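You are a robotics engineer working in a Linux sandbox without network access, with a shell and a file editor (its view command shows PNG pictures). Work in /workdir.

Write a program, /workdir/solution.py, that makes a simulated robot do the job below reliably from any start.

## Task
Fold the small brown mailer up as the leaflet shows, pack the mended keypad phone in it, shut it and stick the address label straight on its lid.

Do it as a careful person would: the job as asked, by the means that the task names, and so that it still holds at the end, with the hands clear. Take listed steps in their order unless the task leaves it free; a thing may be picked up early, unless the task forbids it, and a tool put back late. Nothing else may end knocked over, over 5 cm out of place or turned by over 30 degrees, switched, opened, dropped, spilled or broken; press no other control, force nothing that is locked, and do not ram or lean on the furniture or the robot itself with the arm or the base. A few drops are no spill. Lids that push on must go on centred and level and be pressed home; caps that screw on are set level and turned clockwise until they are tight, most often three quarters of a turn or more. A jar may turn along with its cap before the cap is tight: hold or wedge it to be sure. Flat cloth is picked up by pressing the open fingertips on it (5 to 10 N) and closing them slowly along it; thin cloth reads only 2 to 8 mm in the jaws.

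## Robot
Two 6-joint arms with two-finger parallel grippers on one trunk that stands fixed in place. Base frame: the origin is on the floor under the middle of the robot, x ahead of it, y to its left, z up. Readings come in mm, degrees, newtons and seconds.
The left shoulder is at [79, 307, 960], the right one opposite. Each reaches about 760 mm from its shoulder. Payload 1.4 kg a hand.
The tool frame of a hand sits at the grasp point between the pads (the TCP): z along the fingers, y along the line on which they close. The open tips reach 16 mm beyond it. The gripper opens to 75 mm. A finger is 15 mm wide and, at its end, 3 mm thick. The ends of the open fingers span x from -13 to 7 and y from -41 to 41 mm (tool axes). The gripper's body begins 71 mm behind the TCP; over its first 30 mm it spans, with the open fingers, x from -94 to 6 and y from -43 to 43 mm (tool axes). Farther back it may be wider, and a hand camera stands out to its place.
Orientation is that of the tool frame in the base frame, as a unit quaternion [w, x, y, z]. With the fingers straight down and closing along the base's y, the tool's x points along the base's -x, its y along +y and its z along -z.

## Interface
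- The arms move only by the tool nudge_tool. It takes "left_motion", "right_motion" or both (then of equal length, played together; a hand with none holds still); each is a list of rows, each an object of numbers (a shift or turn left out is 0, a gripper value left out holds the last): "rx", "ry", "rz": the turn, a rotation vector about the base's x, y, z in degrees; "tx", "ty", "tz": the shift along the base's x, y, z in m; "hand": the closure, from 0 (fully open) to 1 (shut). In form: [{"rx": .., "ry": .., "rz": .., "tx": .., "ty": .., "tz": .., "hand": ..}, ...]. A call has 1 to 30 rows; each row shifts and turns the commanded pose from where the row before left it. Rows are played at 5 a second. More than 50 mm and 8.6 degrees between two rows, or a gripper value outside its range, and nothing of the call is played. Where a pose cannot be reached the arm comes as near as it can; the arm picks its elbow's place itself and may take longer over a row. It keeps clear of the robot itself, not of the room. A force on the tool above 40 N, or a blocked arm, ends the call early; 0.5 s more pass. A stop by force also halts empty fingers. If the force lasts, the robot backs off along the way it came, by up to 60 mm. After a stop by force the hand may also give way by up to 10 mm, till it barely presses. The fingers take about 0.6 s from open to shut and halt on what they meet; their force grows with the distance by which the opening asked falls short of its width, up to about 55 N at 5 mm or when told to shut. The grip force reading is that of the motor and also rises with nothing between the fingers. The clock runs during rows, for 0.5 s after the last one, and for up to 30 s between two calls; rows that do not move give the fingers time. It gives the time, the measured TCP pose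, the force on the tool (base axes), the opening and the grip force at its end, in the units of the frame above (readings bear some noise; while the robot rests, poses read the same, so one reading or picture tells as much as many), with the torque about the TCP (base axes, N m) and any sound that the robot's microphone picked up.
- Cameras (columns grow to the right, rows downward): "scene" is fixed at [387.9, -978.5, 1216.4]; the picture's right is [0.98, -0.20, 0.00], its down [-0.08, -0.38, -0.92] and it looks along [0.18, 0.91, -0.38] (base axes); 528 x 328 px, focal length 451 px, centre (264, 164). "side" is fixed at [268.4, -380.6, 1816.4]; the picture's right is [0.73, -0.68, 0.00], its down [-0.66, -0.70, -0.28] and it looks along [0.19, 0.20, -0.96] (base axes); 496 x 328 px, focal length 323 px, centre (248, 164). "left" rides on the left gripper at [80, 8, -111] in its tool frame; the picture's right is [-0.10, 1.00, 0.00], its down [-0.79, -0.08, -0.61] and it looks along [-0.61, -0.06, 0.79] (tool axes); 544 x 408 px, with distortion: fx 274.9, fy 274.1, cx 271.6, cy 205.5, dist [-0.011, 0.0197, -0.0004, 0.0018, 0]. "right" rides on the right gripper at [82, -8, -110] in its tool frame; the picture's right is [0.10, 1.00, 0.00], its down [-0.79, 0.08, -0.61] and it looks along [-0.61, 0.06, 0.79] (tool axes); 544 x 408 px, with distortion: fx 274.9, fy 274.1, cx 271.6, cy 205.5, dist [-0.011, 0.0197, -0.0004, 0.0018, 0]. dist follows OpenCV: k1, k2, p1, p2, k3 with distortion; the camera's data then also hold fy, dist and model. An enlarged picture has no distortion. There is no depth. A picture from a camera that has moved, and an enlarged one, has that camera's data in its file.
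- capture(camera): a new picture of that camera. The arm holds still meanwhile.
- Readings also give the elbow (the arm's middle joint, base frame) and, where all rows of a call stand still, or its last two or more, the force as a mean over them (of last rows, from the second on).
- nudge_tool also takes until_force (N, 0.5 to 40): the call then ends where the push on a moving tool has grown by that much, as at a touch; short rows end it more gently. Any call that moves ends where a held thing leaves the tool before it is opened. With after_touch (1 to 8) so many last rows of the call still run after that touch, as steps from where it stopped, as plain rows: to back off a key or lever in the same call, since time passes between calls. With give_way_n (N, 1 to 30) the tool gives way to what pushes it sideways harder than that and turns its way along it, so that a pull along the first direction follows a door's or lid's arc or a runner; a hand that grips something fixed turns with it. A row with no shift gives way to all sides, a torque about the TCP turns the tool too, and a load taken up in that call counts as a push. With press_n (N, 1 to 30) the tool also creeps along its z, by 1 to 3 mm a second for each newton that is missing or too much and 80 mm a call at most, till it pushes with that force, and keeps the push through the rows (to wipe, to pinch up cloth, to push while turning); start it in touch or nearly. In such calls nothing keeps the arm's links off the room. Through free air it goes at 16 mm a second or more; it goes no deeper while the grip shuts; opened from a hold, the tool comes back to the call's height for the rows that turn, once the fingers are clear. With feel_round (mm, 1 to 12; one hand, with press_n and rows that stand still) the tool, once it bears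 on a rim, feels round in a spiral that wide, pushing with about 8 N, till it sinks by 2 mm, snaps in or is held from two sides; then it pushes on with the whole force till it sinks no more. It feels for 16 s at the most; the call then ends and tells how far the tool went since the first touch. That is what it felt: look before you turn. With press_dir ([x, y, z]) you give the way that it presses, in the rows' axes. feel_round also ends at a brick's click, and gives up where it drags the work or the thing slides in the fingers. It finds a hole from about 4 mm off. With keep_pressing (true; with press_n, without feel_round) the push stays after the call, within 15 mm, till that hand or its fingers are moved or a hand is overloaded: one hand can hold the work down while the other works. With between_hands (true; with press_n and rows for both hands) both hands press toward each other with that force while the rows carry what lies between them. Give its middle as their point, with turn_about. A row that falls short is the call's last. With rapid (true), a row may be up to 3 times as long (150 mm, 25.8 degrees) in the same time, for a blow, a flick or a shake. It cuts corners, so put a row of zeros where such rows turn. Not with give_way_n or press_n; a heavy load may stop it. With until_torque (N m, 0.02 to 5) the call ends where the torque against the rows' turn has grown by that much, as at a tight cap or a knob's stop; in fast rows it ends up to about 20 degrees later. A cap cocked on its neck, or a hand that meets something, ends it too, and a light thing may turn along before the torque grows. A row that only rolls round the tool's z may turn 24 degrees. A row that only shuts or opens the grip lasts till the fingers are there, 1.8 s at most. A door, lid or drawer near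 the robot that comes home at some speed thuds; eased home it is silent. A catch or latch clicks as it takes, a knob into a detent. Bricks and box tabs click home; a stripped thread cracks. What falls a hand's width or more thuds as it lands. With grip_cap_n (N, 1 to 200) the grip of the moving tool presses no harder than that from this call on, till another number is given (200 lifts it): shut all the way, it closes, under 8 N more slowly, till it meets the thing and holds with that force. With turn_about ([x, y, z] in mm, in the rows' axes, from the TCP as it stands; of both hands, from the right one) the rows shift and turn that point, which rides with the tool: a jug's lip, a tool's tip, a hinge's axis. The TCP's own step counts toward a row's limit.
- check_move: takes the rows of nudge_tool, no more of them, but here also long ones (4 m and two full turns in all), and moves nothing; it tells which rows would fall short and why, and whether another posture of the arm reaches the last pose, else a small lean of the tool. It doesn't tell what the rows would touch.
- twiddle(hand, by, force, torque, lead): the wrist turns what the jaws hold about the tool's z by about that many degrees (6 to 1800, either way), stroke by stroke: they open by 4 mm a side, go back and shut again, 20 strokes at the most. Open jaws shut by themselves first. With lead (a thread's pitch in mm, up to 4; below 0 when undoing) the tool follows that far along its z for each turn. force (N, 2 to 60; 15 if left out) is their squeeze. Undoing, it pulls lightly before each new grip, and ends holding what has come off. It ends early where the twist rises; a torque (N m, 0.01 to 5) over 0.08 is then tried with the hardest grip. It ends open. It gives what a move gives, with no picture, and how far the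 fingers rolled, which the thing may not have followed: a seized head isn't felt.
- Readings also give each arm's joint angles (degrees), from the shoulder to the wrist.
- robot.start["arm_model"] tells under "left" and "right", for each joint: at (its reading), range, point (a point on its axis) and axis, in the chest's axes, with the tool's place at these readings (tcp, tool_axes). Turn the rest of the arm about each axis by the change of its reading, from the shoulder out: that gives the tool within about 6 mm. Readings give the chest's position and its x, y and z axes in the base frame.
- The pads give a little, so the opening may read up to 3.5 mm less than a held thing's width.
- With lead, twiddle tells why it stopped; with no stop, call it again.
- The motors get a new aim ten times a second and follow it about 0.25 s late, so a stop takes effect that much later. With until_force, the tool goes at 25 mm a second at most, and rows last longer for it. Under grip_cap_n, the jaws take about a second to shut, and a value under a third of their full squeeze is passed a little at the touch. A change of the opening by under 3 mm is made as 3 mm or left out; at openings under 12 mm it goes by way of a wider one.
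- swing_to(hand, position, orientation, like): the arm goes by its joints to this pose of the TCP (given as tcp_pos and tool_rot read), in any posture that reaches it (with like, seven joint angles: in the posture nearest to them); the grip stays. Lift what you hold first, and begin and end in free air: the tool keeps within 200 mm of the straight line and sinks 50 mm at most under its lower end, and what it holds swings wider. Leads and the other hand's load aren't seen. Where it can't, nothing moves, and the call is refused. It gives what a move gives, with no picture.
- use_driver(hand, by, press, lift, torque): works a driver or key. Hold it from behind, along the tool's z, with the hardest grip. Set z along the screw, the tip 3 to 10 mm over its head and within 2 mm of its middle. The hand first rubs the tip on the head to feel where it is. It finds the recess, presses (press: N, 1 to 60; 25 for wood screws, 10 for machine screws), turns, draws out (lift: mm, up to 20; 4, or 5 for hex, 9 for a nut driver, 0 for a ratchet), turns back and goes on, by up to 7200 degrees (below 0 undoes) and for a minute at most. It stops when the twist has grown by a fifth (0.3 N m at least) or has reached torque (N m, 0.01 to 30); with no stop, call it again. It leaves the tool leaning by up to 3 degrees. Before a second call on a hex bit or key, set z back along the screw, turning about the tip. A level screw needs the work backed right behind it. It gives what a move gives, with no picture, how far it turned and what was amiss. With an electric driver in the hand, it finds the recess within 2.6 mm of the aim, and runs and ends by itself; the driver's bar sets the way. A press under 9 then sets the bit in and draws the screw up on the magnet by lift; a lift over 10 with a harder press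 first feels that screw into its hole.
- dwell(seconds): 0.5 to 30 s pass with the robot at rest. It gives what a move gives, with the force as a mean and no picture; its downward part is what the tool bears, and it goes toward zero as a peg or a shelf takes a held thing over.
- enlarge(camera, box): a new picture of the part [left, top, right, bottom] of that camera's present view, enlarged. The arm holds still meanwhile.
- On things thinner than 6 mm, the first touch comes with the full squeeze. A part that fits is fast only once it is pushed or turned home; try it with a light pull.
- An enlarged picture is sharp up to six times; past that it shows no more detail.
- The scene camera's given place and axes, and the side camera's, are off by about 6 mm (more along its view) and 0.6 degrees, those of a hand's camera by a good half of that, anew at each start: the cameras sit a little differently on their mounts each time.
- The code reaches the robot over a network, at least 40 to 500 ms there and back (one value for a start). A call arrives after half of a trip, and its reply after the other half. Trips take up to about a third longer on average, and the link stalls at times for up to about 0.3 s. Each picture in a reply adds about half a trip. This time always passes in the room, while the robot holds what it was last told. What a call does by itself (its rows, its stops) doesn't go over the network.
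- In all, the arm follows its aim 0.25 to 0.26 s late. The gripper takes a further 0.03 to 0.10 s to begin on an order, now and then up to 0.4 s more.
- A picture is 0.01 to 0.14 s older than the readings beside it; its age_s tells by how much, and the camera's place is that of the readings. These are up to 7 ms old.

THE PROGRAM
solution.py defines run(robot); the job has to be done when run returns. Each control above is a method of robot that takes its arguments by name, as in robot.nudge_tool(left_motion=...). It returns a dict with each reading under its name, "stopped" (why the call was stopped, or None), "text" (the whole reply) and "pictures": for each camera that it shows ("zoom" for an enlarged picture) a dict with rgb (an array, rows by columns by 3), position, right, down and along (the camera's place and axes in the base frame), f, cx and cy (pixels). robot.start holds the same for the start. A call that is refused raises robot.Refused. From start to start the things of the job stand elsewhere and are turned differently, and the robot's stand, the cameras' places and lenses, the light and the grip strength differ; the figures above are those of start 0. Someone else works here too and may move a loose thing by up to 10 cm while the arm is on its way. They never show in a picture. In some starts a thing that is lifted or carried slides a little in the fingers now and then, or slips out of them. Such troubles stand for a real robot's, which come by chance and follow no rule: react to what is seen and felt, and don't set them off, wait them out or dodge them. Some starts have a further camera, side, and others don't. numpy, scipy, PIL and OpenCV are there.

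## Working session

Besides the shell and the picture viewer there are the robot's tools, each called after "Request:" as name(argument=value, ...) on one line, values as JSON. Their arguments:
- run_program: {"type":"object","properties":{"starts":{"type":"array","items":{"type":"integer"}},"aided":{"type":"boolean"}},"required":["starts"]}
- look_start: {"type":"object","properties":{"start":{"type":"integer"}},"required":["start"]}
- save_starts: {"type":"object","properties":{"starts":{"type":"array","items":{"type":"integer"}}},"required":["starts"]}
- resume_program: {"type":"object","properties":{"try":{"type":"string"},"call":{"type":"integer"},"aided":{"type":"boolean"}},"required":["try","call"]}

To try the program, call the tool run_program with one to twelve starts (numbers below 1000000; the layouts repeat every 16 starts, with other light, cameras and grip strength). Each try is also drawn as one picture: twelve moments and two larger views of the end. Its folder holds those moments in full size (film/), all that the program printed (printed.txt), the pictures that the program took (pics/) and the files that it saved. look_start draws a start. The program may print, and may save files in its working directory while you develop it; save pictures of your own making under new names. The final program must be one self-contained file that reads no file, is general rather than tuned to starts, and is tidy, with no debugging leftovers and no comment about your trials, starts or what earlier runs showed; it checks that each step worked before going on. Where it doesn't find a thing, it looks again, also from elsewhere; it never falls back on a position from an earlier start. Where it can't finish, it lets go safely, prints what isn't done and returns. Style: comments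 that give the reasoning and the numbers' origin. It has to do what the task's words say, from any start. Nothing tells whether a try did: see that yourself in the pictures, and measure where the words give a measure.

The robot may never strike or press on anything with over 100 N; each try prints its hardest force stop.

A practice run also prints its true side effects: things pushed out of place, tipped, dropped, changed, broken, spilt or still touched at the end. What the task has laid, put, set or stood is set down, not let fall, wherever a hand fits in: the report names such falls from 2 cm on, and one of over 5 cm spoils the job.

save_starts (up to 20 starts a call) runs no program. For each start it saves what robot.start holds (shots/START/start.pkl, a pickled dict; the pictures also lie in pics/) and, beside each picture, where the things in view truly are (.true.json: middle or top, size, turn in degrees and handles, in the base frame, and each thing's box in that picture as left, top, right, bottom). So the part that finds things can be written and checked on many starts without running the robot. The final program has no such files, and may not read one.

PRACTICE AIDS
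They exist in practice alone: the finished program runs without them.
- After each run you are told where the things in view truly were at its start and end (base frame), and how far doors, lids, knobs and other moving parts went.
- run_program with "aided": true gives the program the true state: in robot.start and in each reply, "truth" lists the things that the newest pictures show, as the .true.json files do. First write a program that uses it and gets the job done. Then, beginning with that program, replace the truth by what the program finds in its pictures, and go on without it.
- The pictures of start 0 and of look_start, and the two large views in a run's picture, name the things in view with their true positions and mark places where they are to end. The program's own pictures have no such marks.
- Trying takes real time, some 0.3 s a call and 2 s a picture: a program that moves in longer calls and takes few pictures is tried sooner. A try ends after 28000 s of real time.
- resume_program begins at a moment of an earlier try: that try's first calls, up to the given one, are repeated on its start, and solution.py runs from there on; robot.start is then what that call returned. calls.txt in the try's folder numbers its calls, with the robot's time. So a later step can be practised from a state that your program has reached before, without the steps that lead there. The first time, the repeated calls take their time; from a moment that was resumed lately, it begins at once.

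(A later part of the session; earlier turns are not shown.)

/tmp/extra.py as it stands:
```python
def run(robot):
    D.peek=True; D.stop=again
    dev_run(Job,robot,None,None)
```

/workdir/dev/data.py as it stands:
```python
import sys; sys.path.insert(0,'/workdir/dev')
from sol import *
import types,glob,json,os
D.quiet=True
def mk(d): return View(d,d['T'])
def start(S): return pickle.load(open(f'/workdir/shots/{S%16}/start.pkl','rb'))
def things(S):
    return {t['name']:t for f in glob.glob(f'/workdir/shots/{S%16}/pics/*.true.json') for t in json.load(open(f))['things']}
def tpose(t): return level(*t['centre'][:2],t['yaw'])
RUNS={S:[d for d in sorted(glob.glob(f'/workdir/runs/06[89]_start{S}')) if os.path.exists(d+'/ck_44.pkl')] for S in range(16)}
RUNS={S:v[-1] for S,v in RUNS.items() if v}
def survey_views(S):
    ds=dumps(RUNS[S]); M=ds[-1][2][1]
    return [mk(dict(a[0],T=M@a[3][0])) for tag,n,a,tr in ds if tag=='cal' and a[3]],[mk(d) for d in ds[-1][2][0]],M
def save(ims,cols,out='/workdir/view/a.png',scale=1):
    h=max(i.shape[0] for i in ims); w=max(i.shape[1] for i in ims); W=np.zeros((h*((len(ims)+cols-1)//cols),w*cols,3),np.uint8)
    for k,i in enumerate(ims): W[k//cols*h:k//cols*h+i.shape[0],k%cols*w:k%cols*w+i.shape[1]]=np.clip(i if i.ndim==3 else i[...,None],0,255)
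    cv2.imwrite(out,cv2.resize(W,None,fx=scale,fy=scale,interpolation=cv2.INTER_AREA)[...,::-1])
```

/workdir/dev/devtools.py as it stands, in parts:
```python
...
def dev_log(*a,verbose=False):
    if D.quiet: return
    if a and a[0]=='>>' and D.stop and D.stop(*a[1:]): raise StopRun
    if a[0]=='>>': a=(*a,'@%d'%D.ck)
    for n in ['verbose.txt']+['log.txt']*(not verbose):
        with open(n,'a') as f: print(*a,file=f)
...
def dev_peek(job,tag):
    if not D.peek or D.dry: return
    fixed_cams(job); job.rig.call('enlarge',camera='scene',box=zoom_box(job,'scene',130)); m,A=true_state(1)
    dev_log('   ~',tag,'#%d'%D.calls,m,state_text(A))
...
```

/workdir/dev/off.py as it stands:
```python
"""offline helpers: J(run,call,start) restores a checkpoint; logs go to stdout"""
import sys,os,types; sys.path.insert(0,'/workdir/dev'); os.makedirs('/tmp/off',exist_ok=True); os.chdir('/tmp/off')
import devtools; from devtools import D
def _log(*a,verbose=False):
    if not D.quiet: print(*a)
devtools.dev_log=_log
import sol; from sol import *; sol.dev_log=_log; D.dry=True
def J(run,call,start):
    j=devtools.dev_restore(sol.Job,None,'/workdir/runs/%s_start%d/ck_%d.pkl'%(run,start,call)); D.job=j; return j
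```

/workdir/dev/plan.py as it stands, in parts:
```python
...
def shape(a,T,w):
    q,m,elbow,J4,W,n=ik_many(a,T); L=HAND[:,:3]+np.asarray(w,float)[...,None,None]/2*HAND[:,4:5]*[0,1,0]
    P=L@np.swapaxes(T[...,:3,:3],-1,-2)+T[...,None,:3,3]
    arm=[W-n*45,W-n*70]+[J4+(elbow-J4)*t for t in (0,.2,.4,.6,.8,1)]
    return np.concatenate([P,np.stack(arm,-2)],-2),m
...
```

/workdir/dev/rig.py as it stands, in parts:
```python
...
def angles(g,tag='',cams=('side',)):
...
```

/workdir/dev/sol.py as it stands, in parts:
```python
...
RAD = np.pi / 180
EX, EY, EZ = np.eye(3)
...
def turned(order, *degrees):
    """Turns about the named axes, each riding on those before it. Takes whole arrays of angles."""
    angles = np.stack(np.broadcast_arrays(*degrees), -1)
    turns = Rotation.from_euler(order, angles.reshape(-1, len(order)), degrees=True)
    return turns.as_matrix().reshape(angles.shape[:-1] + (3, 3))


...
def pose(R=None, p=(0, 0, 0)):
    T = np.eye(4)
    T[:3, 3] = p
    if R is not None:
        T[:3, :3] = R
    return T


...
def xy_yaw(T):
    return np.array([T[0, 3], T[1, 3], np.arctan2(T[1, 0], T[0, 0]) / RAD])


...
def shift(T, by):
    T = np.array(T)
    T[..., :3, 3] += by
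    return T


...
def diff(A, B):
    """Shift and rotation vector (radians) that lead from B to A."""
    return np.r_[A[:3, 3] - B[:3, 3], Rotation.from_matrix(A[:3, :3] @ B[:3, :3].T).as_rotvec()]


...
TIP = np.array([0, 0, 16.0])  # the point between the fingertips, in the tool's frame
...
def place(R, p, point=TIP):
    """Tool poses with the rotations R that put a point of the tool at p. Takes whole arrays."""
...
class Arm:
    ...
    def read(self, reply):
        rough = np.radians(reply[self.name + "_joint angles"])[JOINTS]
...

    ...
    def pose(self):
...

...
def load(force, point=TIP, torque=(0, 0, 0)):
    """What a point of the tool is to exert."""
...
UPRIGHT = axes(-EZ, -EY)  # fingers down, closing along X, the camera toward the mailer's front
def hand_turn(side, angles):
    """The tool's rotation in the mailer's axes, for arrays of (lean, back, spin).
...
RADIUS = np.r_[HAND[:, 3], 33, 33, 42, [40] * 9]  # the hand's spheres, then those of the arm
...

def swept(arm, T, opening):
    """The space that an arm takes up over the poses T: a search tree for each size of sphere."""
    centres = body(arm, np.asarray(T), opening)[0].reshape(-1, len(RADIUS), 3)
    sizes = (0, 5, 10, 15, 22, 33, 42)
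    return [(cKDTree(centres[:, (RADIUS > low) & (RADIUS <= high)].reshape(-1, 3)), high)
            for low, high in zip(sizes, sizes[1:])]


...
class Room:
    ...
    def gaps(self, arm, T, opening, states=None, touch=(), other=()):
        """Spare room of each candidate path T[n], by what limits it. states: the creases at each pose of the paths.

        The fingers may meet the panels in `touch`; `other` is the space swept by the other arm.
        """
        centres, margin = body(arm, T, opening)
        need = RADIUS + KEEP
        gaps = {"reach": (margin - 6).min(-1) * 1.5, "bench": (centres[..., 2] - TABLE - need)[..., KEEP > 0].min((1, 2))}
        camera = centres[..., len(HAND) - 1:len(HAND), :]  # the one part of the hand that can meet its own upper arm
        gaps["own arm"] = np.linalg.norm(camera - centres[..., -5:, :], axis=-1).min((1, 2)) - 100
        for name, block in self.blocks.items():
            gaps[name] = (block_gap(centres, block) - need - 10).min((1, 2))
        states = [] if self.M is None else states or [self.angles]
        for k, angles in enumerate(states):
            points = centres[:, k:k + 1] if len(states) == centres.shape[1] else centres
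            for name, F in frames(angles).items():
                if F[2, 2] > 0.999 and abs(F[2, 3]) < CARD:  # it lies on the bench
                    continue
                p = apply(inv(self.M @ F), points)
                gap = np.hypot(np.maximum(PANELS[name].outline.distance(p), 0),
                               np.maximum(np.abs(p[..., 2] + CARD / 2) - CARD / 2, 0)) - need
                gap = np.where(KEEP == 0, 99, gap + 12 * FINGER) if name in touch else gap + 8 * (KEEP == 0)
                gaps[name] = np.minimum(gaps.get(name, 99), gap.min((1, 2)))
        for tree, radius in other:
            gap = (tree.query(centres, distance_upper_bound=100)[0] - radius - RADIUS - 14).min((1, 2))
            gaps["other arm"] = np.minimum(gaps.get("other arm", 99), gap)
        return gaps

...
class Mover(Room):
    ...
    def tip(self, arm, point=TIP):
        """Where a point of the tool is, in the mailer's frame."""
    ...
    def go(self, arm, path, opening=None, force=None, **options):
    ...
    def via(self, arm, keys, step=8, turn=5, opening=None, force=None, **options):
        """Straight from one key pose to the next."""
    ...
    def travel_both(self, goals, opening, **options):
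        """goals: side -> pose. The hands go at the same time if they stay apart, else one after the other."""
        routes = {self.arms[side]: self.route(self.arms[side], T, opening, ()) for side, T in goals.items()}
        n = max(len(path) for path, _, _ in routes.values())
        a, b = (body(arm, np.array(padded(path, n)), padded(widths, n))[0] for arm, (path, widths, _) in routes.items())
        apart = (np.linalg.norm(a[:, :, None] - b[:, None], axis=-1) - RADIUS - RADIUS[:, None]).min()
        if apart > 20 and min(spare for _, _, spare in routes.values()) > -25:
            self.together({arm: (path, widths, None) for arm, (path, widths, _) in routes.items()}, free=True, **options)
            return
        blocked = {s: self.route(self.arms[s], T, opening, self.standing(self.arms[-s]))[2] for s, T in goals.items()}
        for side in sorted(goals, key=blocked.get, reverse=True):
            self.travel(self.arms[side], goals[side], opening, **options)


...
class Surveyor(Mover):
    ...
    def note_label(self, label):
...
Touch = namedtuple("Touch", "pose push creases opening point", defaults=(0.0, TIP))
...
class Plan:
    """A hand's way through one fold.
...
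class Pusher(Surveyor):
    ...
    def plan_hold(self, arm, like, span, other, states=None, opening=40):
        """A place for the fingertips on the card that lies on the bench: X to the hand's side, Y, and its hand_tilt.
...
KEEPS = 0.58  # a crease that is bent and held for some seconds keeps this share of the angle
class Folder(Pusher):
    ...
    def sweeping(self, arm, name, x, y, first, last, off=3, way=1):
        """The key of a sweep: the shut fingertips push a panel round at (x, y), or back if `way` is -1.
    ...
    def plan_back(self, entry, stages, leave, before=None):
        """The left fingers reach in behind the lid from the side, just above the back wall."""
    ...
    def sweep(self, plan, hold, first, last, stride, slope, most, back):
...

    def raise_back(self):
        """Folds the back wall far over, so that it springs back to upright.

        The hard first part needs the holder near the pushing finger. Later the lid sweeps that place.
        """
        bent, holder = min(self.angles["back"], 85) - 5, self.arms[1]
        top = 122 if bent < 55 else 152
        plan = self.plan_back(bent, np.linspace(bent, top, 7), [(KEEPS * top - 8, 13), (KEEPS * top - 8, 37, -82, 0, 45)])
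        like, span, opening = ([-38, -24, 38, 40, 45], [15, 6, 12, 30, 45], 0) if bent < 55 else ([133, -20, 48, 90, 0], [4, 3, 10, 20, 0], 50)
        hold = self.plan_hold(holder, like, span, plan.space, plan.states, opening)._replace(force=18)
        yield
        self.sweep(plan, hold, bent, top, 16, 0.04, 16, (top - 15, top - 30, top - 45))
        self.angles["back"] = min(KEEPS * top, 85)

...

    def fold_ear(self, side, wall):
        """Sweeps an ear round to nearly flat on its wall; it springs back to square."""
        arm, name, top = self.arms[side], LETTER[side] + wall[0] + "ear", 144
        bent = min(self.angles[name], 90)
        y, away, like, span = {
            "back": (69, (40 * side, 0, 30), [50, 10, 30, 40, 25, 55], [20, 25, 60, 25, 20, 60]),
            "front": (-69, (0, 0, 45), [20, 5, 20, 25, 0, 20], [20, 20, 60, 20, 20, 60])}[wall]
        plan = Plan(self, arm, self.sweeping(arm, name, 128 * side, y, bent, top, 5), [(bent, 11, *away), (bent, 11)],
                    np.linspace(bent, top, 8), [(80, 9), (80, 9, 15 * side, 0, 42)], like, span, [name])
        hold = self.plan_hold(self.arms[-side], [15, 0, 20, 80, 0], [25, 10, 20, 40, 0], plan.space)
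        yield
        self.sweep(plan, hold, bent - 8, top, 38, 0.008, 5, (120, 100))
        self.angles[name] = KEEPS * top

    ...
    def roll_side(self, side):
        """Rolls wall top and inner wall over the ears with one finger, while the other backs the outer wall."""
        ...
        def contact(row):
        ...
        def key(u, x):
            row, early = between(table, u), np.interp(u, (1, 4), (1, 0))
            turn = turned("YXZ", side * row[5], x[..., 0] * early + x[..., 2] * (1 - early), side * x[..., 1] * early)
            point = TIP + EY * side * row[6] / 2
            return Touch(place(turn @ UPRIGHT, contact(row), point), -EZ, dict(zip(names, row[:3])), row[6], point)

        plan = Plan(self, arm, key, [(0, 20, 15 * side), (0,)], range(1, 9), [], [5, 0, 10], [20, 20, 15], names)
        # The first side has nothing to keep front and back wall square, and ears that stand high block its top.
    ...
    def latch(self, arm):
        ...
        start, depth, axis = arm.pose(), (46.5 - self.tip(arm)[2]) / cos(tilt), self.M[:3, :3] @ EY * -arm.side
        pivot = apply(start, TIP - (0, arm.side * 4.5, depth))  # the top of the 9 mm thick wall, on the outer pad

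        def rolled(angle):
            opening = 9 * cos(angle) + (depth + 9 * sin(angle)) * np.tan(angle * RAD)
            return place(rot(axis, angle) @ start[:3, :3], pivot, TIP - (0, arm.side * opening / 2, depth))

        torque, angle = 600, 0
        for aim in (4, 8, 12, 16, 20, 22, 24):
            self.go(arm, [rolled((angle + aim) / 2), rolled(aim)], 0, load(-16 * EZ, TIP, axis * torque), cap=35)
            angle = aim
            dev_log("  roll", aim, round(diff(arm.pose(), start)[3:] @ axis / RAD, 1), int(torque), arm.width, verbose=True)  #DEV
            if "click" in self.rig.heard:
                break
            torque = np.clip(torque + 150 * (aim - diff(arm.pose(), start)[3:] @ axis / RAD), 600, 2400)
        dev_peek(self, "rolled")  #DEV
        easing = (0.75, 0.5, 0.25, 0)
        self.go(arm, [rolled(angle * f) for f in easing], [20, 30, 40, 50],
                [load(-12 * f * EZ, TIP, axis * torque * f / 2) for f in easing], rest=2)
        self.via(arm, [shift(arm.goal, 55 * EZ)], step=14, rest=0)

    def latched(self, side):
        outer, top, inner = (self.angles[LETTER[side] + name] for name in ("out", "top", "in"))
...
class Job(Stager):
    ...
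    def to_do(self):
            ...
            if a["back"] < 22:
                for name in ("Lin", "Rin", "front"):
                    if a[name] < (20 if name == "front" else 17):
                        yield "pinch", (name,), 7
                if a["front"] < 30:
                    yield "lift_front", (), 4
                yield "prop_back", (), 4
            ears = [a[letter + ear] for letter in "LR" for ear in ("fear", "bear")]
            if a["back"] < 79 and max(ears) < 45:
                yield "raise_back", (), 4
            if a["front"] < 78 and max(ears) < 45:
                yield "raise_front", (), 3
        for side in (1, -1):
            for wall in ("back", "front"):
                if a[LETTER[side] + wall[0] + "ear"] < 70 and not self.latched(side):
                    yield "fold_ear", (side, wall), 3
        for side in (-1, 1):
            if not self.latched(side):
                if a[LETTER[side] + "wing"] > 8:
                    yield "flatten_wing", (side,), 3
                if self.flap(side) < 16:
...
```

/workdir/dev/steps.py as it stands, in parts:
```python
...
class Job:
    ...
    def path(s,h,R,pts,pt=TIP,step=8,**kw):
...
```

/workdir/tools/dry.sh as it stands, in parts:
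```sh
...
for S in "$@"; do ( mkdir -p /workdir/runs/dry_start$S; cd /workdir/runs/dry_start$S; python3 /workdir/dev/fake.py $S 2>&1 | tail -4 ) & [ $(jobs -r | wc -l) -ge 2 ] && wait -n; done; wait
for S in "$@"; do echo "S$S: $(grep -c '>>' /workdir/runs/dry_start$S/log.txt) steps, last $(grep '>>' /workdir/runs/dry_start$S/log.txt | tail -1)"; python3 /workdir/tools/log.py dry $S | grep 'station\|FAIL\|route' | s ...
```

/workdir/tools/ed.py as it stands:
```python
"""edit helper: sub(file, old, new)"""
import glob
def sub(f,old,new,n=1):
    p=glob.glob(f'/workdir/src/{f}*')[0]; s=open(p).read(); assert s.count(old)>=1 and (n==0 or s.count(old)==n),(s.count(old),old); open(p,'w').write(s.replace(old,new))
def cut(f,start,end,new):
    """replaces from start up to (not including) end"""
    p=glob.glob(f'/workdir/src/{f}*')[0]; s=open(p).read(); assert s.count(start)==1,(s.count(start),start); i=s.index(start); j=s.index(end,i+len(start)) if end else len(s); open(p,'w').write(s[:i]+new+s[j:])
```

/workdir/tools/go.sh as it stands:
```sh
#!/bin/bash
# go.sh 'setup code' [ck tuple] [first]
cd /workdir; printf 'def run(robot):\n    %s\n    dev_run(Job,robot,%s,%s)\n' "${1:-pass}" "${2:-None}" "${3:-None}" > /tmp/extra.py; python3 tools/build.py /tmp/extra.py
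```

```bash
cd /workdir && cat > /tmp/e.py <<'EOF'
import sys; sys.path.insert(0,'/workdir/tools')
from ed import *
sub('40','''    return [(cKDTree(centres[:, (RADIUS > low) & (RADIUS <= high)].reshape(-1, 3)), high)
            for low, high in zip(sizes, sizes[1:])]''','''    return [(cKDTree(centres[:, (RADIUS > low) & (RADIUS <= high)].reshape(-1, 3)), shunned(high))
            for low, high in zip(sizes, sizes[1:])]''')
sub('40','''def swept(arm, T, opening):''','''def shunned(radius):
    """How far a sphere has to stay from the other arm: the robot refuses to come closer, above all at its wrists."""
    return radius + np.where(radius > 32, 15, 8)


def swept(arm, T, opening):''')
sub('40','- radius - RADIUS - 14).min','- radius - shunned(RADIUS)).min')
sub('40','distance_upper_bound=100','distance_upper_bound=130')
sub('45','- RADIUS - RADIUS[:, None]).min()\n        if apart > 20','- shunned(RADIUS) - shunned(RADIUS)[:, None]).min()\n        if apart > 0')
cut('80','    def raise_back(self):','    def fold_ear','''    def raise_back(self, top):
        """Folds the back wall far over, so that it springs back to upright.

        The hard first part needs the holder near the pushing finger. Later the lid sweeps that place.
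        """
        bent, holder = min(self.angles["back"], 85) - 5, self.arms[1]
        plan = self.plan_back(bent, np.linspace(bent, top, 7), [(KEEPS * top - 8, 13), (KEEPS * top - 8, 37, -82, 0, 45)])
        like, span, opening = ([-38, -24, 38, 40, 45], [15, 6, 12, 30, 45], 0) if top < 130 else ([133, -22, 48, 90, 0], [4, 3, 10, 20, 0], 42)
        hold = self.plan_hold(holder, like, span, plan.space, plan.states, opening)._replace(force=18)
        yield
        self.sweep(plan, hold, bent, top, 16, 0.04, 16, (top - 15, top - 30, top - 45))
        self.angles["back"] = min(KEEPS * top, 85)

    def raise_front(self):
        """Folds the front wall over until its ears meet the side flaps."""
        arm, bent, top = self.arms[1], min(self.angles["front"], 85), 141
        plan = Plan(self, arm, self.sweeping(arm, "front", 58, -92, bent, 110), [(bent, 2, 10, -32, 35), (bent, 2, 0, -24, -2), (bent, 2)],
                    np.linspace(bent, top, 8), [(80, 11), (80, 11, 20, -10, 45)], [44, 30, 15, 44, 5, 15],
                    [16, 20, 40, 16, 20, 40], ["front", "Rfear", "Lfear"])
        hold = self.plan_hold(self.arms[-1], [-12, 20, 36, 75, 0], [20, 8, 14, 50, 0], plan.space, plan.states, 36)
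        yield
        self.sweep(plan, hold, bent, top, 15, 0.045, 8, (120, 100))
        self.angles["front"] = 82

''')
sub('90','''            if a["back"] < 79 and max(ears) < 45:
                yield "raise_back", (), 4
            if a["front"] < 78 and max(ears) < 45:
                yield "raise_front", (), 3
''','''            if max(ears) < 45:
                if a["back"] < 55:
                    yield "raise_back", (122,), 3
                if a["front"] < 78:  # while the lid still leans back, out of the holding hand's way
                    yield "raise_front", (), 3
                if a["back"] < 79:
                    yield "raise_back", (152,), 3
''')
sub('80','''            return Touch(place(turn @ UPRIGHT, contact(row), point), -EZ, dict(zip(names, row[:3])), row[6], point)

        plan = Plan(self, arm, key, [(0, 20, 15 * side), (0,)], range(1, 9), [], [5, 0, 10], [20, 20, 15], names)''',
'''            return Touch(place(turn @ UPRIGHT, contact(row), point), -EZ, dict(zip(names, row[:3]), front=92, back=92), row[6], point)

        plan = Plan(self, arm, key, [(0, 20, 15 * side), (0,)], range(1, 9), [], [10, 0, 24], [20, 20, 8], names)''')
cut('80','        for aim in (4, 8, 12, 16, 20, 22, 24):','        self.via(arm, [shift(arm.goal, 55 * EZ)], step=14, rest=0)\n\n    def latched','''        for aim in range(6, 39, 4):
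            self.go(arm, [rolled((angle + aim) / 2), rolled(aim)], 0, load(-16 * EZ, TIP, axis * torque), cap=45)
            angle = aim
            dev_log("  roll", aim, round(diff(arm.pose(), start)[3:] @ axis / RAD, 1), int(torque), arm.width, self.tip(arm), verbose=True)  #DEV
            if aim > 20: dev_peek(self, "rolled")  #DEV
            if "click" in self.rig.heard:
                break
            torque = np.clip(torque + 150 * (aim - diff(arm.pose(), start)[3:] @ axis / RAD), 600, 2400)
        self.go(arm, [rolled(angle)] * 4, 0, [load(-16 * f * EZ, TIP, axis * torque * f) for f in (0.75, 0.5, 0.25, 0)], cap=8)
        self.via(arm, [rolled(angle / 2), start], opening=[arm.width + 10, 45], rest=0)
''')
EOF
python3 /tmp/e.py && python3 tools/build.py only && cat > /tmp/t.py <<'EOF'
exec(open('/workdir/dev/off.py').read())
for ck in (('072',290,11),('072',231,4)):
    j=J(*ck); j.angles['back']=71; print(xy_yaw(j.M),j.angles['front'],j.angles['back']); next(j.raise_front()); j.angles['front']=84; next(j.raise_back(152));j.angles['back']=84;j.angles['front']=76; next(j.raise_front())
for ck in (('072',444,11),('072',383,5)):
    j=J(*ck); next(j.roll_side(-1))
EOF
python3 /tmp/t.py
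```

```text
2043 lines
[417.4  -0.  -87. ] 31.3 71
  plan __init__ right [42 23 36 42  1 11] Rwing 10 front 11 trunk 11
  plan plan_hold left [-12  26  32  78   0] back 7 front 8 other arm 8
  plan __init__ left [67 -5 -9 60  1 -6] Lwing 2 Lbear 3 Lin 11
  plan plan_hold right [134 -22  46  93   0] Rwing 4 Rin 4 Rfear 4
  plan __init__ right [46 32 18 44 14  5] Rwing 10 trunk 13 front 15
  plan plan_hold left [ 7 21 36 28  0] lid 2 front 2 back 11
[422.7   8.6 -84. ] 30.2 71
  plan __init__ right [42 27 25 43  3 10] front 11 Rwing 12 bench 13
  plan plan_hold left [-10  25  30  79   0] front 8 back 9 tuck 9
  plan __init__ left [ 68 -24  -8  54 -10   1] Lwing 4 phone 4 reach 4
  plan plan_hold right [135 -20  46  83   0] feeder 2 Rfear 2 bench 3
  plan __init__ right [43 28 18 44 16  9] Rwing 10 front 15 Rfear 18
  plan plan_hold left [ 8 23 38 28  0] front 3 lid 5 back 11
  plan __init__ left [11  1 29] tuck 10 lid 10 Lwing 10
  plan __init__ right [ 39   4 -79] Rwing 8 Rfear 8 Rin 10
  plan __init__ left [12  0 30] tuck 10 lid 10 Lwing 11
  plan __init__ right [ 44   4 -78] Rwing 8 Rin 8 Rfear 8
```

```bash
cd /workdir && tools/go.sh 'D.peek=True; D.stop=again' "('072',383,5)" && cat runs/072_start5/calls.txt | sed -n '380,386p'; ls runs/072_start5 | head -40 | tr '\n' ' '
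```

```text
2048 lines
380 704.7 s capture
381 705.0 s capture
382 705.4 s enlarge
383 708.1 s nudge_tool
384 712.5 s nudge_tool
385 717.0 s nudge_tool
386 718.7 s nudge_tool
calls.txt ck_104.pkl ck_118.pkl ck_132.pkl ck_146.pkl ck_160.pkl ck_174.pkl ck_193.pkl ck_216.pkl ck_236.pkl ck_257.pkl ck_281.pkl ck_299.pkl ck_318.pkl ck_337.pkl ck_357.pkl ck_383.pkl ck_428.pkl ck_45.pkl ck_474.pkl ck_61.pkl ck_76.pkl ck_90.pkl dump.pkl film film.png log.txt pics printed.txt solution.py verbose.txt 
```

Request:
resume_program(try="072_start5", call=383, aided=true)

```text
start 5: the program ran to its end; ended at 1117 s after 227 calls; force stops 0; side effects: none; picture: runs/074_start5/film.png
truly, at the start (base frame, mm): small brown mailer middle [496.0, -34.0, 741.0], turned -54.0 degrees; mended keypad phone middle [360.0, 221.0, 748.0], turned 146.0 degrees; small brown mailer inside top [500.0, -32.0, 743.0], turned -54.0 degrees; address label middle [480.0, -381.0, 815.0], turned -72.0 degrees; small brown mailer left front ear middle [368.0, 12.0, 741.0], turned to -0.0 degrees (shut 90.0, open 0.0); small brown mailer left inner wall middle [395.0, 104.0, 741.0], turned to 0.0 degrees (shut 90.0, open 0.0); small brown mailer left wall top middle [411.0, 83.0, 741.0], turned to 0.0 degrees (shut 90.0, open 0.0); small brown mailer left outer wall middle [427.0, 61.0, 741.0], turned to 0.0 degrees (shut 90.0, open 0.0); small brown mailer front wall middle [434.0, -80.0, 741.0], turned to 0.0 degrees (shut 90.0, open 0.0); small brown mailer left back ear middle [491.0, 103.0, 741.0], turned to 0.0 degrees (shut 90.0, open 0.0); label feeder middle [516.0, -370.0, 777.0], turned -72.0 degrees; small brown mailer back wall middle [559.0, 12.0,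 741.0], turned to -0.0 degrees (shut 90.0, open 0.0); small brown mailer left lid wing middle [564.0, 138.0, 741.0], turned to 0.0 degrees (shut 90.0, open 0.0); small brown mailer right front ear middle [501.0, -171.0, 741.0], turned to -0.0 degrees (shut 90.0, open 0.0); small brown mailer lid middle [621.0, 57.0, 741.0], turned to -0.0 degrees (shut 90.0, open 0.0); small brown mailer right outer wall middle [566.0, -129.0, 741.0], turned to 0.0 degrees (shut 90.0, open 0.0)
truly, at the end (base frame, mm): small brown mailer middle [401.0, 9.0, 741.0], turned -86.0 degrees; mended keypad phone middle [403.0, 9.0, 751.0], turned 95.0 degrees; small brown mailer inside top [405.0, 10.0, 743.0], turned -86.0 degrees; address label middle [480.0, -381.0, 815.0], turned -72.0 degrees; label feeder middle [516.0, -370.0, 777.0], turned -72.0 degrees; small brown mailer left wall top middle [394.0, 99.0, 790.0], turned to 78.9 degrees (shut 90.0, open 0.0); small brown mailer left front ear middle [363.0, 97.0, 765.0], turned to 89.5 degrees (shut 90.0, open 0.0); small brown mailer left outer wall middle [394.0, 103.0, 766.0], turned to 89.5 degrees (shut 90.0, open 0.0); small brown mailer left inner wall middle [395.0, 96.0, 767.0], turned to 100.1 degrees (shut 90.0, open 0.0); small brown mailer left lid wing middle [394.0, 92.0, 770.0], turned to 88.7 degrees (shut 90.0, open 0.0); small brown mailer right wall top middle [408.0, -81.0, 789.0], turned to 93.7 degrees (shut 90.0, open 0.0); small brown mailer left back ear middle [424.0, 102.0, 764.0], turned to 89.5 degrees (shut 90.0, open 0.0); small brown mailer right front ear middle [377.0, -83.0, 765.0], turned to 89.4 degrees (shut 90.0, open 0.0); small brown mailer right outer wall middle [408.0, -84.0, 766.0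], turned to 89.4 degrees (shut 90.0, open 0.0); small brown mailer right inner wall middle [408.0, -77.0, 766.0], turned to 85.4 degrees (shut 90.0, open 0.0); small brown mailer right lid wing middle [407.0, -73.0, 770.0], turned to 88.6 degrees (shut 90.0, open 0.0)
truly, parts that move: small brown mailer left front ear turns from 90 (shut) to 0 (open) degrees: -0 at the start, -12.8 to 144.9 on the way, 89.5 at the end; small brown mailer left inner wall turns from 90 (shut) to 0 (open) degrees: 0 at the start, -0.1 to 128.6 on the way, 100.1 at the end; small brown mailer left wall top turns from 90 (shut) to 0 (open) degrees: 0 at the start, 0 to 80.6 on the way, 78.9 at the end; small brown mailer left outer wall turns from 90 (shut) to 0 (open) degrees: 0 at the start, -0.1 to 90.6 on the way, 89.5 at the end; small brown mailer front wall turns from 90 (shut) to 0 (open) degrees: 0 at the start, 0 to 140.6 on the way, 89.1 at the end; small brown mailer left back ear turns from 90 (shut) to 0 (open) degrees: 0 at the start, -10.3 to 148 on the way, 89.5 at the end; small brown mailer back wall turns from 90 (shut) to 0 (open) degrees: -0 at the start, -0 to 141 on the way, 91.5 at the end; small brown mailer left lid wing turns from 90 (shut) to 0 (open) degrees: 0 at the start, -5.3 to 143 on the way, 88.7 at the end
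```

```bash
cd /workdir && python3 tools/log.py 074 5; python3 tools/log.py 074 5 0 440 v | grep -v plan
```

```text
@383 roll_side -1: !left the tool; !click; (414 -17 -79.) Lbear=89 Lfear=90 Lin=100 Lout=90 Ltop=79 Rbear=85 Rfear=84 Rin=20 back=89 front=91
@423 lift_side 1: (409 -14 -79.) Rout=42
@449 roll_side 1: plan plan_rail left reach -18; station [408.6 -14.3 -78.7] inf -> (0.0, ([410, 10, -88])) 1; way 63; (414 11 -89.) 
@460 roll_side 1: !left the tool; !click; (415 12 -88.) Rbear=90 Rfear=90 Rin=94 Rout=89 Rtop=85
@503 pack: (414 12 -88.) 
@519 fold_wing 1: (412 12 -89.) Rwing=81
@537 fold_wing -1: (415 16 -89.) Lwing=83
@555 fold_tuck: (420 16 -88.) tuck=54
@573 shut_lid: (404 17 -85.) Lwing=89 Rin=85 Rtop=94 Rwing=89 lid=91 tuck=90 END #610 t1117 wall1012 cpu15;
@383 roll_side -1:
  press lag [-0.6 3.7 7.3] -1.3142017885809878
  ~ held 410 -20 -80. Lin=26 Lout=40 Rbear=86 Rfear=86 Rin=20 back=82 front=89 !left the tool;
  guide 1.0:F0,0 e-0,0 w0 | 1.5:F0,0 e1,1 w-0 | 2.0:F0,0 e-0,-3 w-0 | 3.0:F1,-0 e0,-4 w1 | 3.5:F2,-1 e-3,-7 w-0 | 4.0:F2,-2 e-2,-7 w-1 | 5.0:F3,-3 e1,-5 w-1 | 5.5:F4,-4 e-0,-3 w-1 | 6.0:F4,-5 e1,-3 w-1
  ~ guided 412 -22 -80. Lbear=90 Lfear=90 Lin=114 Lout=90 Ltop=17 Rbear=89 Rfear=88 back=82 front=90
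  ~ upright 412 -24 -80. Lbear=90 Lfear=90 Lin=128 Lout=90 Ltop=35 Rbear=94 Rfear=92 back=84 front=91
  squeezed 8.2 [-87.9 5.5 16.8]
  ~ squeezed 412 -24 -80. Lbear=90 Lfear=90 Lin=123 Lout=91 Ltop=56 Rbear=94 Rfear=93 back=84 front=91
  roll 6 5.3 600 10.4 [-86.8 4.3 15.6]
  roll 10 9.2 702 12.7 [-87.5 4 15.2]
  roll 14 12.5 820 14.7 [-87.9 4.6 15.4] !click;
  roll 18 17.3 1051 17.5 [-90 3.7 14.3]
  => (414 -17 -79.) Lbear=89 Lfear=90 Lin=100 Lout=90 Ltop=79 Rbear=85 Rfear=84 Rin=20 back=89 front=91
@423 lift_side 1:
  follow 1>1.08(1.3N e-1 p1) 2>2.04(1.8N e-3 p3)
  ~ followed 410 -25 -80. Rin=33 Rout=11 Rtop=7
  clamp 2.3
  follow 4.75>4.9(3.2N e-5 p1) 5.5>5.53(1.8N e-2 p2) 6.25>6.44(1.5N e-5 p1) 7>7.01(0.4N e-1 p2)
  ~ followed 410 -26 -80. Rbear=88 Rout=79
  => (409 -14 -79.) Rout=42
```

View /workdir/runs/074_start5/film.png

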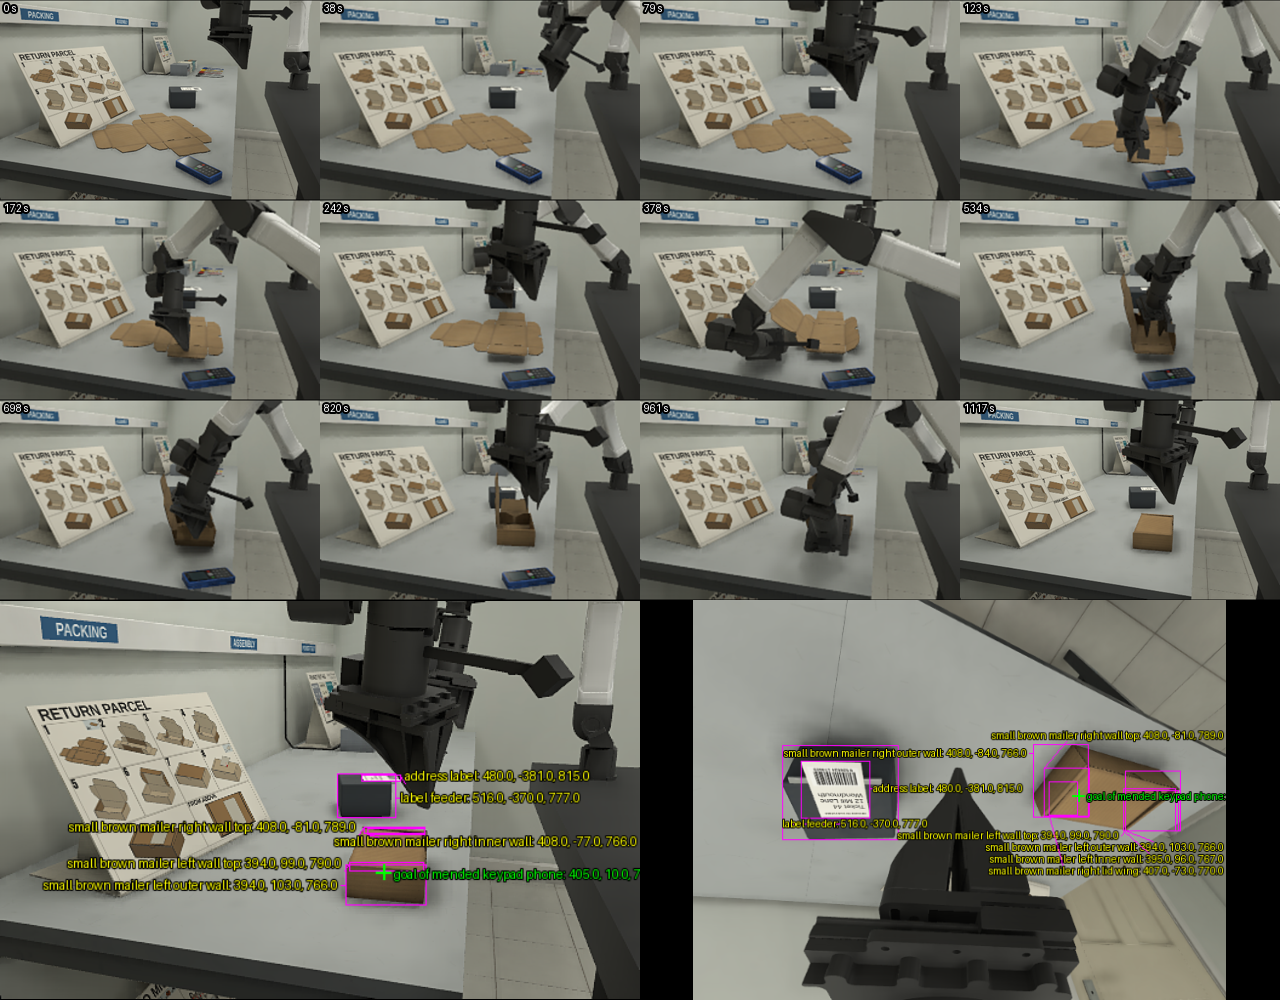

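```bash
cd /workdir && tail -34 dev/job.py; python3 tools/log.py 074 5 500 700 v | grep -v "plan viewpoint"; cat dev/fake.py | head -60
```

```text
        for l2,N in ((35,3.2),(55,2.4),(76,2.5)):
            s.g.play({a.name:[M@carry(v) for v in np.linspace(l,l2,5)[1:]]},force={a.name:-Z*N},free=False); l=l2; s.report(a,M@carry(l),TIP); log('  w',a.width); s.look('lid %d'%l,(0,0,70),50); s.M=M; s.ck('l%d'%l)
            if not s.dry and (s.A['lid']<l-16 or s.A['tuck']<103): return
        return l-l1
    def peel(s,a,L,pitch=58,deep=11):
        G=lambda y,z,p=pitch:L@at(hand_rot(-a.side,[0,p,90]),[0,-45+deep+y,z]); P=app(L,[0,-20,10]); s.boxes.pop('label',0)
        def show(tag,P=P,half=35):
            if s.dry: return
            zoom(s.g,'scene',P,half); log(tag,app(inv(L),a.tip()),a.width,a.force,[t for t in s.g.truth if 'address' in t['name']])
        log('  room',s.room(a,np.array([[G(-40,25),G(0,0)]]),24,[s.A],why=True))
        s.travel(a,G(-40,25),26,grip_cap_n=20); s.run(a,[G(-16,6),G(0,0)],step=6,free=True); s.exact(a); show('round')
        s.g.play({a.name:[a.goal]*8},grip={a.name:0},free=False); show('gripped'); s.ck('gripped')
        for y,z in ((0,10),(0,25),(5,45),(10,70),(10,100)):
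            s.run(a,[G(y,z)],step=5); show('up %d'%z,P+Z*z/2,40)
        s.ck('peeled')
    def anchor(s,a):
        if s.dry: return
        T=a.kin.fk(a.q); x,y,z,w=Rot.from_matrix(T[:3,:3]).as_quat(); log('  before',(a.qc-a.q)/RAD,a.bias/RAD); q0=a.q.copy(); t=s.g.last['t']
        r=s.g.call('swing_to',hand=a.name,position=T[:3,3].tolist(),orientation=[w,x,y,z]); log(r['text'][:300].replace('\n',' | '),r['t']-t)
        a.qc=q0; a.Tc=T; a.qg=a.q.copy(); a.goal=a.pose(); a.dir*=0; a.bias*=0; a.band=BAND.copy(); a.P=np.tile(np.diag([.4,.2])**2*RAD**2,(6,1,1)); log('  after',(a.qc-a.q)/RAD)
    def stick(s,a,X=18,deep=12):
        o=s.mate(a); M=s.M; free=90-deep; C=(X,0,55)
        def G(b,p,up=0,back=0): return M@at(hand_rot(-a.side,[0,p,90]),[X,46-free*np.cos(b*RAD)-back,46+free*np.sin(b*RAD)+up+2])
        def show(tag):
            if s.dry: return
            zoom(s.g,'scene',app(M,C),40); log(tag,s.tip(a.name),a.width,(a.qc-a.q)/RAD,[list(t.values())[1:] for t in s.g.truth if 'address' in t['name'] or t['name'].endswith('mailer')])
        K=[G(38,58,30),G(38,58,6),G(36,58),G(25,59),G(14,60),G(6,60)]; log('  room',s.room(a,np.array([K]),0,[s.A],why=True))
        H=s.best(o,lambda x:poses(hand_rot(-o.side,x),np.broadcast_to([X,18,46.],(len(x),3)),TIP)[:,None],[30,-5,60],[15,15,40],0,[s.A],('lid',),cloud(a,K[-1:],20),'press')[0][0]
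        s.travel(a,K[0]); s.run(a,K[1:2],step=8,free=True); s.exact(a,TIP,2,2); show('over')
        for T in K[2:]: s.run(a,[T],step=5); show('down')
        s.ck('laid'); s.travel(o,shift(H,Z*50),0,rest=0); s.run(o,[shift(H,Z*10)],step=12,free=True); s.g.play({o.name:[H]*4},force={o.name:[-Z*n for n in (1,3,5,6)]},free=False); show('pressed')
        s.g.play({a.name:[a.goal]*3},grip={a.name:14},free=False); show('open')
        for b in (8,16,30): s.run(a,[G(6,60,0,b)],step=3); show('back')
        s.run(a,[G(6,60,40,45)],step=12); s.unhold(o); show('free'); s.ck('stuck')
@503 pack:
  plan carry_phone left [-7 4 0] front 1 tuck 1 Rwing 3
  plan carry_phone left [-7 4 0] front 1 tuck 1 Rwing 3
  phone width 47.9 [0.9 0.9 179.7]
  ~ set down 412 4 -89. 
  => (414 12 -88.) 
@519 fold_wing 1:
  plan __init__ right [50 172 107] tuck 3 reach 7 lid 8
  plan plan_rail left [46 -15] other arm 10 reach 13 Lwing 24
  plan __init__ right [50 172 107] tuck 3 reach 7 lid 8
  plan plan_rail left [46 -15] other arm 10 reach 13 Lwing 24
  clamp 2.2
  ~ twisted 410 4 -90. Rwing=140 lid=-3
  => (412 12 -89.) Rwing=81
@537 fold_wing -1:
  plan __init__ left [50 172 107] tuck 3 lid 8 reach 9
  plan plan_rail right [46 -20] other arm 9 reach 13 Rwing 16
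  plan __init__ left [50 172 107] tuck 3 lid 8 reach 9
  plan plan_rail right [46 -20] other arm 9 reach 13 Rwing 16
  clamp 2.1
  ~ twisted 413 5 -92. Lwing=143
  => (415 16 -89.) Lwing=83
@555 fold_tuck:
  plan __init__ left [31 1] tuck 6 reach 6 Lin 15
  plan plan_rail right [38 -12] Rwing 10 reach 10 tuck 24
  plan __init__ left [31 1] tuck 6 reach 6 Lin 15
  plan plan_rail right [38 -12] Rwing 10 reach 10 tuck 24
  clamp 2.1
  ~ twisted 412 8 -90. back=85 lid=-15 tuck=94
  => (420 16 -88.) tuck=54
@573 shut_lid:
  plan __init__ left [18 -1] reach 10 lid 16 front 17
  plan __init__ left [18 -1] reach 10 lid 16 front 17
  guide 2.0:F0,-2 e-0,-2 w-0 | 3.0:F0,-2 e5,-4 w-0 | 4.0:F0,-3 e5,-5 w0 | 4.0:F1,-4 e1,-3 w0 | 5.0:F1,-4 e-6,-7 w0 | 5.0:F1,-5 e-6,-1 w0 | 5.0:F0,-5 e-4,-1 w0
  ~ guided 417 8 -89. back=92 lid=12 tuck=136
  swung [-0.4 5.2 4.9] 22.9
  ~ swung 403 9 -89. back=92 lid=16 tuck=148
  swung [-0.5 5.9 11 ] 23.1
  ~ swung 403 9 -89. back=92 lid=34 tuck=151
  swung [-2.1 1.9 0.8] 23.2
  ~ swung 406 11 -87. Lwing=88 Rin=85 Rtop=95 Rwing=87 back=92 lid=68 tuck=152
  ~ home 1 412 6 -85. Lwing=88 Rin=85 Rtop=95 Rwing=87 back=92 lid=62 tuck=150
  ~ home 2 409 6 -86. Lwing=87 Rin=85 Rtop=94 Rwing=87 back=92 lid=58 tuck=141
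  ~ home 3 409 5 -86. Lwing=88 Rin=85 Rtop=94 Rwing=88 back=92 lid=66 tuck=116
  ~ home 4 408 6 -86. Lwing=88 Rin=85 Rtop=94 Rwing=88 back=92 lid=76 tuck=100
  ~ home 5 401 9 -86. Lwing=89 Rin=85 Rtop=94 Rwing=89 back=92 lid=91 tuck=93
  ~ home 6 401 9 -86. Lwing=89 Rin=85 Rtop=94 Rwing=89 back=92 lid=91 tuck=93
  => (404 17 -85.) Lwing=89 Rin=85 Rtop=94 Rwing=89 lid=91 tuck=90
  END #610 t1117 wall1012 cpu15
"""Dry run: a perfect robot, and a look that takes every step as done."""
import sys; sys.path.insert(0,'/workdir/dev')
from data import *
import sol
class Fake:
    class Refused(Exception): pass
    def __init__(s,S): s.start=start(S); s.w={'left':75.,'right':75.}; s.job=None; s.t=0; s.thing=3.; s.rows=0
    def reply(s):
        r={'stopped':None,'text':'heard: click','t':s.t}
        for a in s.job.arms.values():
            q=getattr(a,'goal_q',a.q); T=a.chain.forward(q); x,y,z,w=Rotation.from_matrix(T[:3,:3]).as_quat()
            r.update({a.name+'_tcp_pos':T[:3,3],a.name+'_tool_rot':[w,x,y,z],a.name+'_joint angles':np.insert(np.degrees(q),2,0),a.name+'_width':s.w[a.name]})
        return r
    def nudge_tool(s,**k):
        names=[f.name for f in traceback.extract_stack()]
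        for h in s.w:
            if h+'_motion' in k:
                rows=k[h+'_motion']; assert 1<=len(rows)<=30 and all(np.isfinite(list(r.values())).all() for r in rows); n=len(rows)
                s.w[h]=max(75*(1-rows[-1]['hand']),48 if 'carry_phone' in names else 66*(s.w[h]>70 and k.get('grip_cap_n')==6))
        s.t+=n*.2+.5; return s.reply()
    def dwell(s,seconds): s.t+=seconds; return s.reply()
    def swing_to(s,**k): return s.reply()
    def capture(s,camera): return {'pictures':{camera:s.start['pictures'][camera]}}
    def enlarge(s,camera,box): return {'pictures':{'zoom':s.start['pictures'][camera]}}
def dry(S,near=None):
    r=Fake(S); j=Job(r); r.job=j; th=things(S); D.dry=True; D.quiet=False
    j.M=tpose(th['small brown mailer']); P=tpose(th['mended keypad phone']); P[2,3]=740; j.note_phone(P); L=tpose(th['address label']); L[2,3]=815; j.note_label(L)
    j.near,j.left,*f=BENCH[S%16]; j.blocks["leaflet"]=(level(*f,740)@about((0,0,0),EX,60)@pose(None,(0,LEAFLET[1]/2,-40)),np.r_[LEAFLET/2,40])
    for a in j.arms.values(): a.learn=lambda:None
    return j
BENCH={1:(262,300,700,-50,-90),2:(182,344,603,5,-104),3:(174,248,634,-89,-98),4:(290,396,722,-23,-94),5:(286,308,726,-1,-98),6:(326,352,774,47,-88),8:(330,404,810,7,-86),9:(270,448,686,93,-94),11:(282,392,734,65,-92),12:(278,348,718,62,-84),13:(226,400,670,83,-86),15:(278,392,742,-48,-100)}
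sol.dev_look=lambda job,views: sol.dev_log('[%s]'%clock(),xy_yaw(job.M).round(),state_text(job.angles))
sol.find_phone=lambda *a: None
if __name__=='__main__':
    for f in ('log.txt','verbose.txt'): open(f,'w')
    j=dry(int(sys.argv[1])); j.park(); j.finish()
```

```bash
cd /workdir && cat dev/data.py; cat > /tmp/t.py <<'EOF'
exec(open('/workdir/dev/off.py').read())
from data import *
j=J('072',383,5); j.M=None
for S in range(16):
    th=things(S); L=tpose(th['address label']); L[2,3]=815; j.blocks={'trunk':j.blocks['trunk']}; j.note_label(L); del j.blocks['label']
    out=[]
    for side,spin in ((1,90),(1,-90),(-1,90)):
      arm=j.arms[side]; row=[]
      for pitch in (58,45):
        phi=np.arange(-90,91,5.)
        R=turned("ZX",phi,0)@hand_turn(side,(0,pitch,spin)); back=turned("ZX",phi,0)@-EY
        T=np.stack([L@place(R,np.array([0,-34,0])+back*b+EZ*u) for b,u in((40,25),(0,0),(-10,90))],1)
        g=j.gaps(arm,T,26); ok=(g['reach']>6)&(g['trunk']>0)&(g['own arm']>0)
        row.append('%d..%d'%(phi[ok].min(),phi[ok].max()) if ok.any() else '-')
        if ok.any() and not ok[(phi>=phi[ok].min())&(phi<=phi[ok].max())].all(): row[-1]+='*'+str(phi[ok][np.abs(phi[ok]).argmin()])
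      out.append(' '.join(row))
    print(S,xy_yaw(L).round(),' | '.join(out))
EOF
python3 /tmp/t.py
```

```text
import sys; sys.path.insert(0,'/workdir/dev')
from sol import *
import types,glob,json,os
D.quiet=True
def mk(d): return View(d,d['T'])
def start(S): return pickle.load(open(f'/workdir/shots/{S%16}/start.pkl','rb'))
def things(S):
    return {t['name']:t for f in glob.glob(f'/workdir/shots/{S%16}/pics/*.true.json') for t in json.load(open(f))['things']}
def tpose(t): return level(*t['centre'][:2],t['yaw'])
RUNS={S:[d for d in sorted(glob.glob(f'/workdir/runs/06[89]_start{S}')) if os.path.exists(d+'/ck_44.pkl')] for S in range(16)}
RUNS={S:v[-1] for S,v in RUNS.items() if v}
def survey_views(S):
    ds=dumps(RUNS[S]); M=ds[-1][2][1]
    return [mk(dict(a[0],T=M@a[3][0])) for tag,n,a,tr in ds if tag=='cal' and a[3]],[mk(d) for d in ds[-1][2][0]],M
def save(ims,cols,out='/workdir/view/a.png',scale=1):
    h=max(i.shape[0] for i in ims); w=max(i.shape[1] for i in ims); W=np.zeros((h*((len(ims)+cols-1)//cols),w*cols,3),np.uint8)
    for k,i in enumerate(ims): W[k//cols*h:k//cols*h+i.shape[0],k%cols*w:k%cols*w+i.shape[1]]=np.clip(i if i.ndim==3 else i[...,None],0,255)
    cv2.imwrite(out,cv2.resize(W,None,fx=scale,fy=scale,interpolation=cv2.INTER_AREA)[...,::-1])
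0 [ 486. -431.  -94.] -90..5 -90..5 | -35..60 -30..65 | - -
1 [ 596. -310. -122.] -30..55 -30..50 | 10..90 15..90 | - -
2 [ 354. -321. -101.] -75..-45 -85..-15 | 65..90 30..90 | -80..-55 -75..-55
3 [ 389. -367.  -98.] -85..-30 -90..-20 | 25..80 15..85 | - -
4 [ 496. -251. -121.] -35..60 -40..60 | 20..90 20..90 | -45..0 -40..-25
5 [ 480. -381.  -72.] -90..-35 -90..-15 | -30..45 -50..50 | - -
6 [ 614. -246.  -69.] -80..5 -75..0 | -40..45 -35..40 | - -
7 [ 309. -271. -115.] - -60..-20 | - - | -65..-65 -65..-60
8 [ 470. -283. -109.] -55..10 -60..40 | 35..90 5..90 | -60..-20 -
9 [ 382. -178.  -95.] -55..5 -60..15 | 55..90 45..90 | -75..0*0.0 -75..-5
10 [ 524. -251.  -97.] -60..35 -65..30 | -5..90 -5..90 | -70..-35 -
11 [ 558. -243.  -70.] -85..5 -85..5 | -35..55 -35..55 | - -
12 [ 604. -274.  -76.] -75..10 -70..5 | -35..50 -30..50 | - -
13 [ 474. -252. -106.] -55..15 -60..40 | 35..90 5..90 | -60..-15 -60..-35
14 [ 375. -426.  -77.] -90..-65 -90..-55 | -15..45 -25..50 | - -
15 [ 458. -235.  -91.] -65..-5 -75..30 | 25..90 -5..90 | -80..-25 -75..-40
```

```bash
cd /workdir && ls -t view | head -30 | tr '\n' ' '; echo; ls pics | head; ls runs | head -30 | tr '\n' ' '; ls runs/001*/pics | head -30 | tr '\n' ' '
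```

```text
a.png pnp.pkl blank_rect.npy b.png all_side.png all_scene.png 
002_start5 003_start5 004_start0 005_start10 005_start13 005_start14 006_start10 007_start10 008_start10 009_start10 010_start10 011_start10 012_start10 013_start10 014_start10 015_start10 016_start10 017_start10 018_start10 019_start10 020_start10 021_start10 022_start10 023_start10 024_start10 025_start10 026_start10 027_start10 028_start10 029_start10 ls: cannot access 'runs/001*/pics': No such file or directory
```

```bash
cd /workdir && for d in runs/002_start5 runs/003_start5 runs/004_start0 runs/005_start10; do echo $d $(ls $d/pics | grep png | tr '\n' ' ' | cut -c1-400); done; ls runs/074_start5/pics | tail -8
```

```text
runs/002_start5 000_left.png 000_right.png 000_scene.png 000_side.png 001_zoom.png
runs/003_start5 000_left.png 000_right.png 000_scene.png 000_side.png 001_zoom.png 002_zoom.png 003_zoom.png 004_zoom.png 005_zoom.png 006_zoom.png 007_zoom.png 008_zoom.png 009_zoom.png 010_zoom.png 011_zoom.png 012_zoom.png 013_zoom.png
runs/004_start0 000_left.png 000_right.png 000_scene.png 000_side.png 027_right.png 030_right.png 032_right.png 033_scene.png 036_zoom.png 039_zoom.png 043_zoom.png 046_zoom.png 050_zoom.png 053_zoom.png
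runs/005_start10 000_left.png 000_right.png 000_scene.png 000_side.png 005_left.png 007_left.png 010_left.png 012_left.png 015_left.png 017_left.png 020_left.png 022_left.png 025_left.png 027_left.png 030_left.png 032_left.png 034_left.png 037_left.png 039_left.png 041_left.png 044_left.png 046_left.png 049_left.png 051_left.png 054_left.png 056_left.png 058_left.png 061_left.png 063_left.png 065_left.png 068_left
660_zoom.json
660_zoom.png
665_left.json
665_left.png
666_right.json
666_right.png
667_zoom.json
667_zoom.png
```

```bash
cd /workdir && python3 -c "
import cv2,numpy as np
ims=[cv2.imread('runs/003_start5/pics/%03d_zoom.png'%k) for k in range(1,14)]
print([i.shape for i in ims])
ims=[cv2.resize(i,(300,int(300*i.shape[0]/i.shape[1]))) for i in ims]
h=max(i.shape[0] for i in ims); W=np.zeros((h*3,300*5,3),np.uint8)
for k,i in enumerate(ims): W[k//5*h:k//5*h+i.shape[0],k%5*300:k%5*300+300]=i
cv2.imwrite('view/a.png',W)"
```

```text
[(328, 528, 3), (328, 528, 3), (328, 528, 3), (328, 528, 3), (328, 528, 3), (328, 528, 3), (328, 496, 3), (328, 496, 3), (328, 496, 3), (328, 496, 3), (328, 496, 3), (328, 496, 3), (328, 528, 3)]
```

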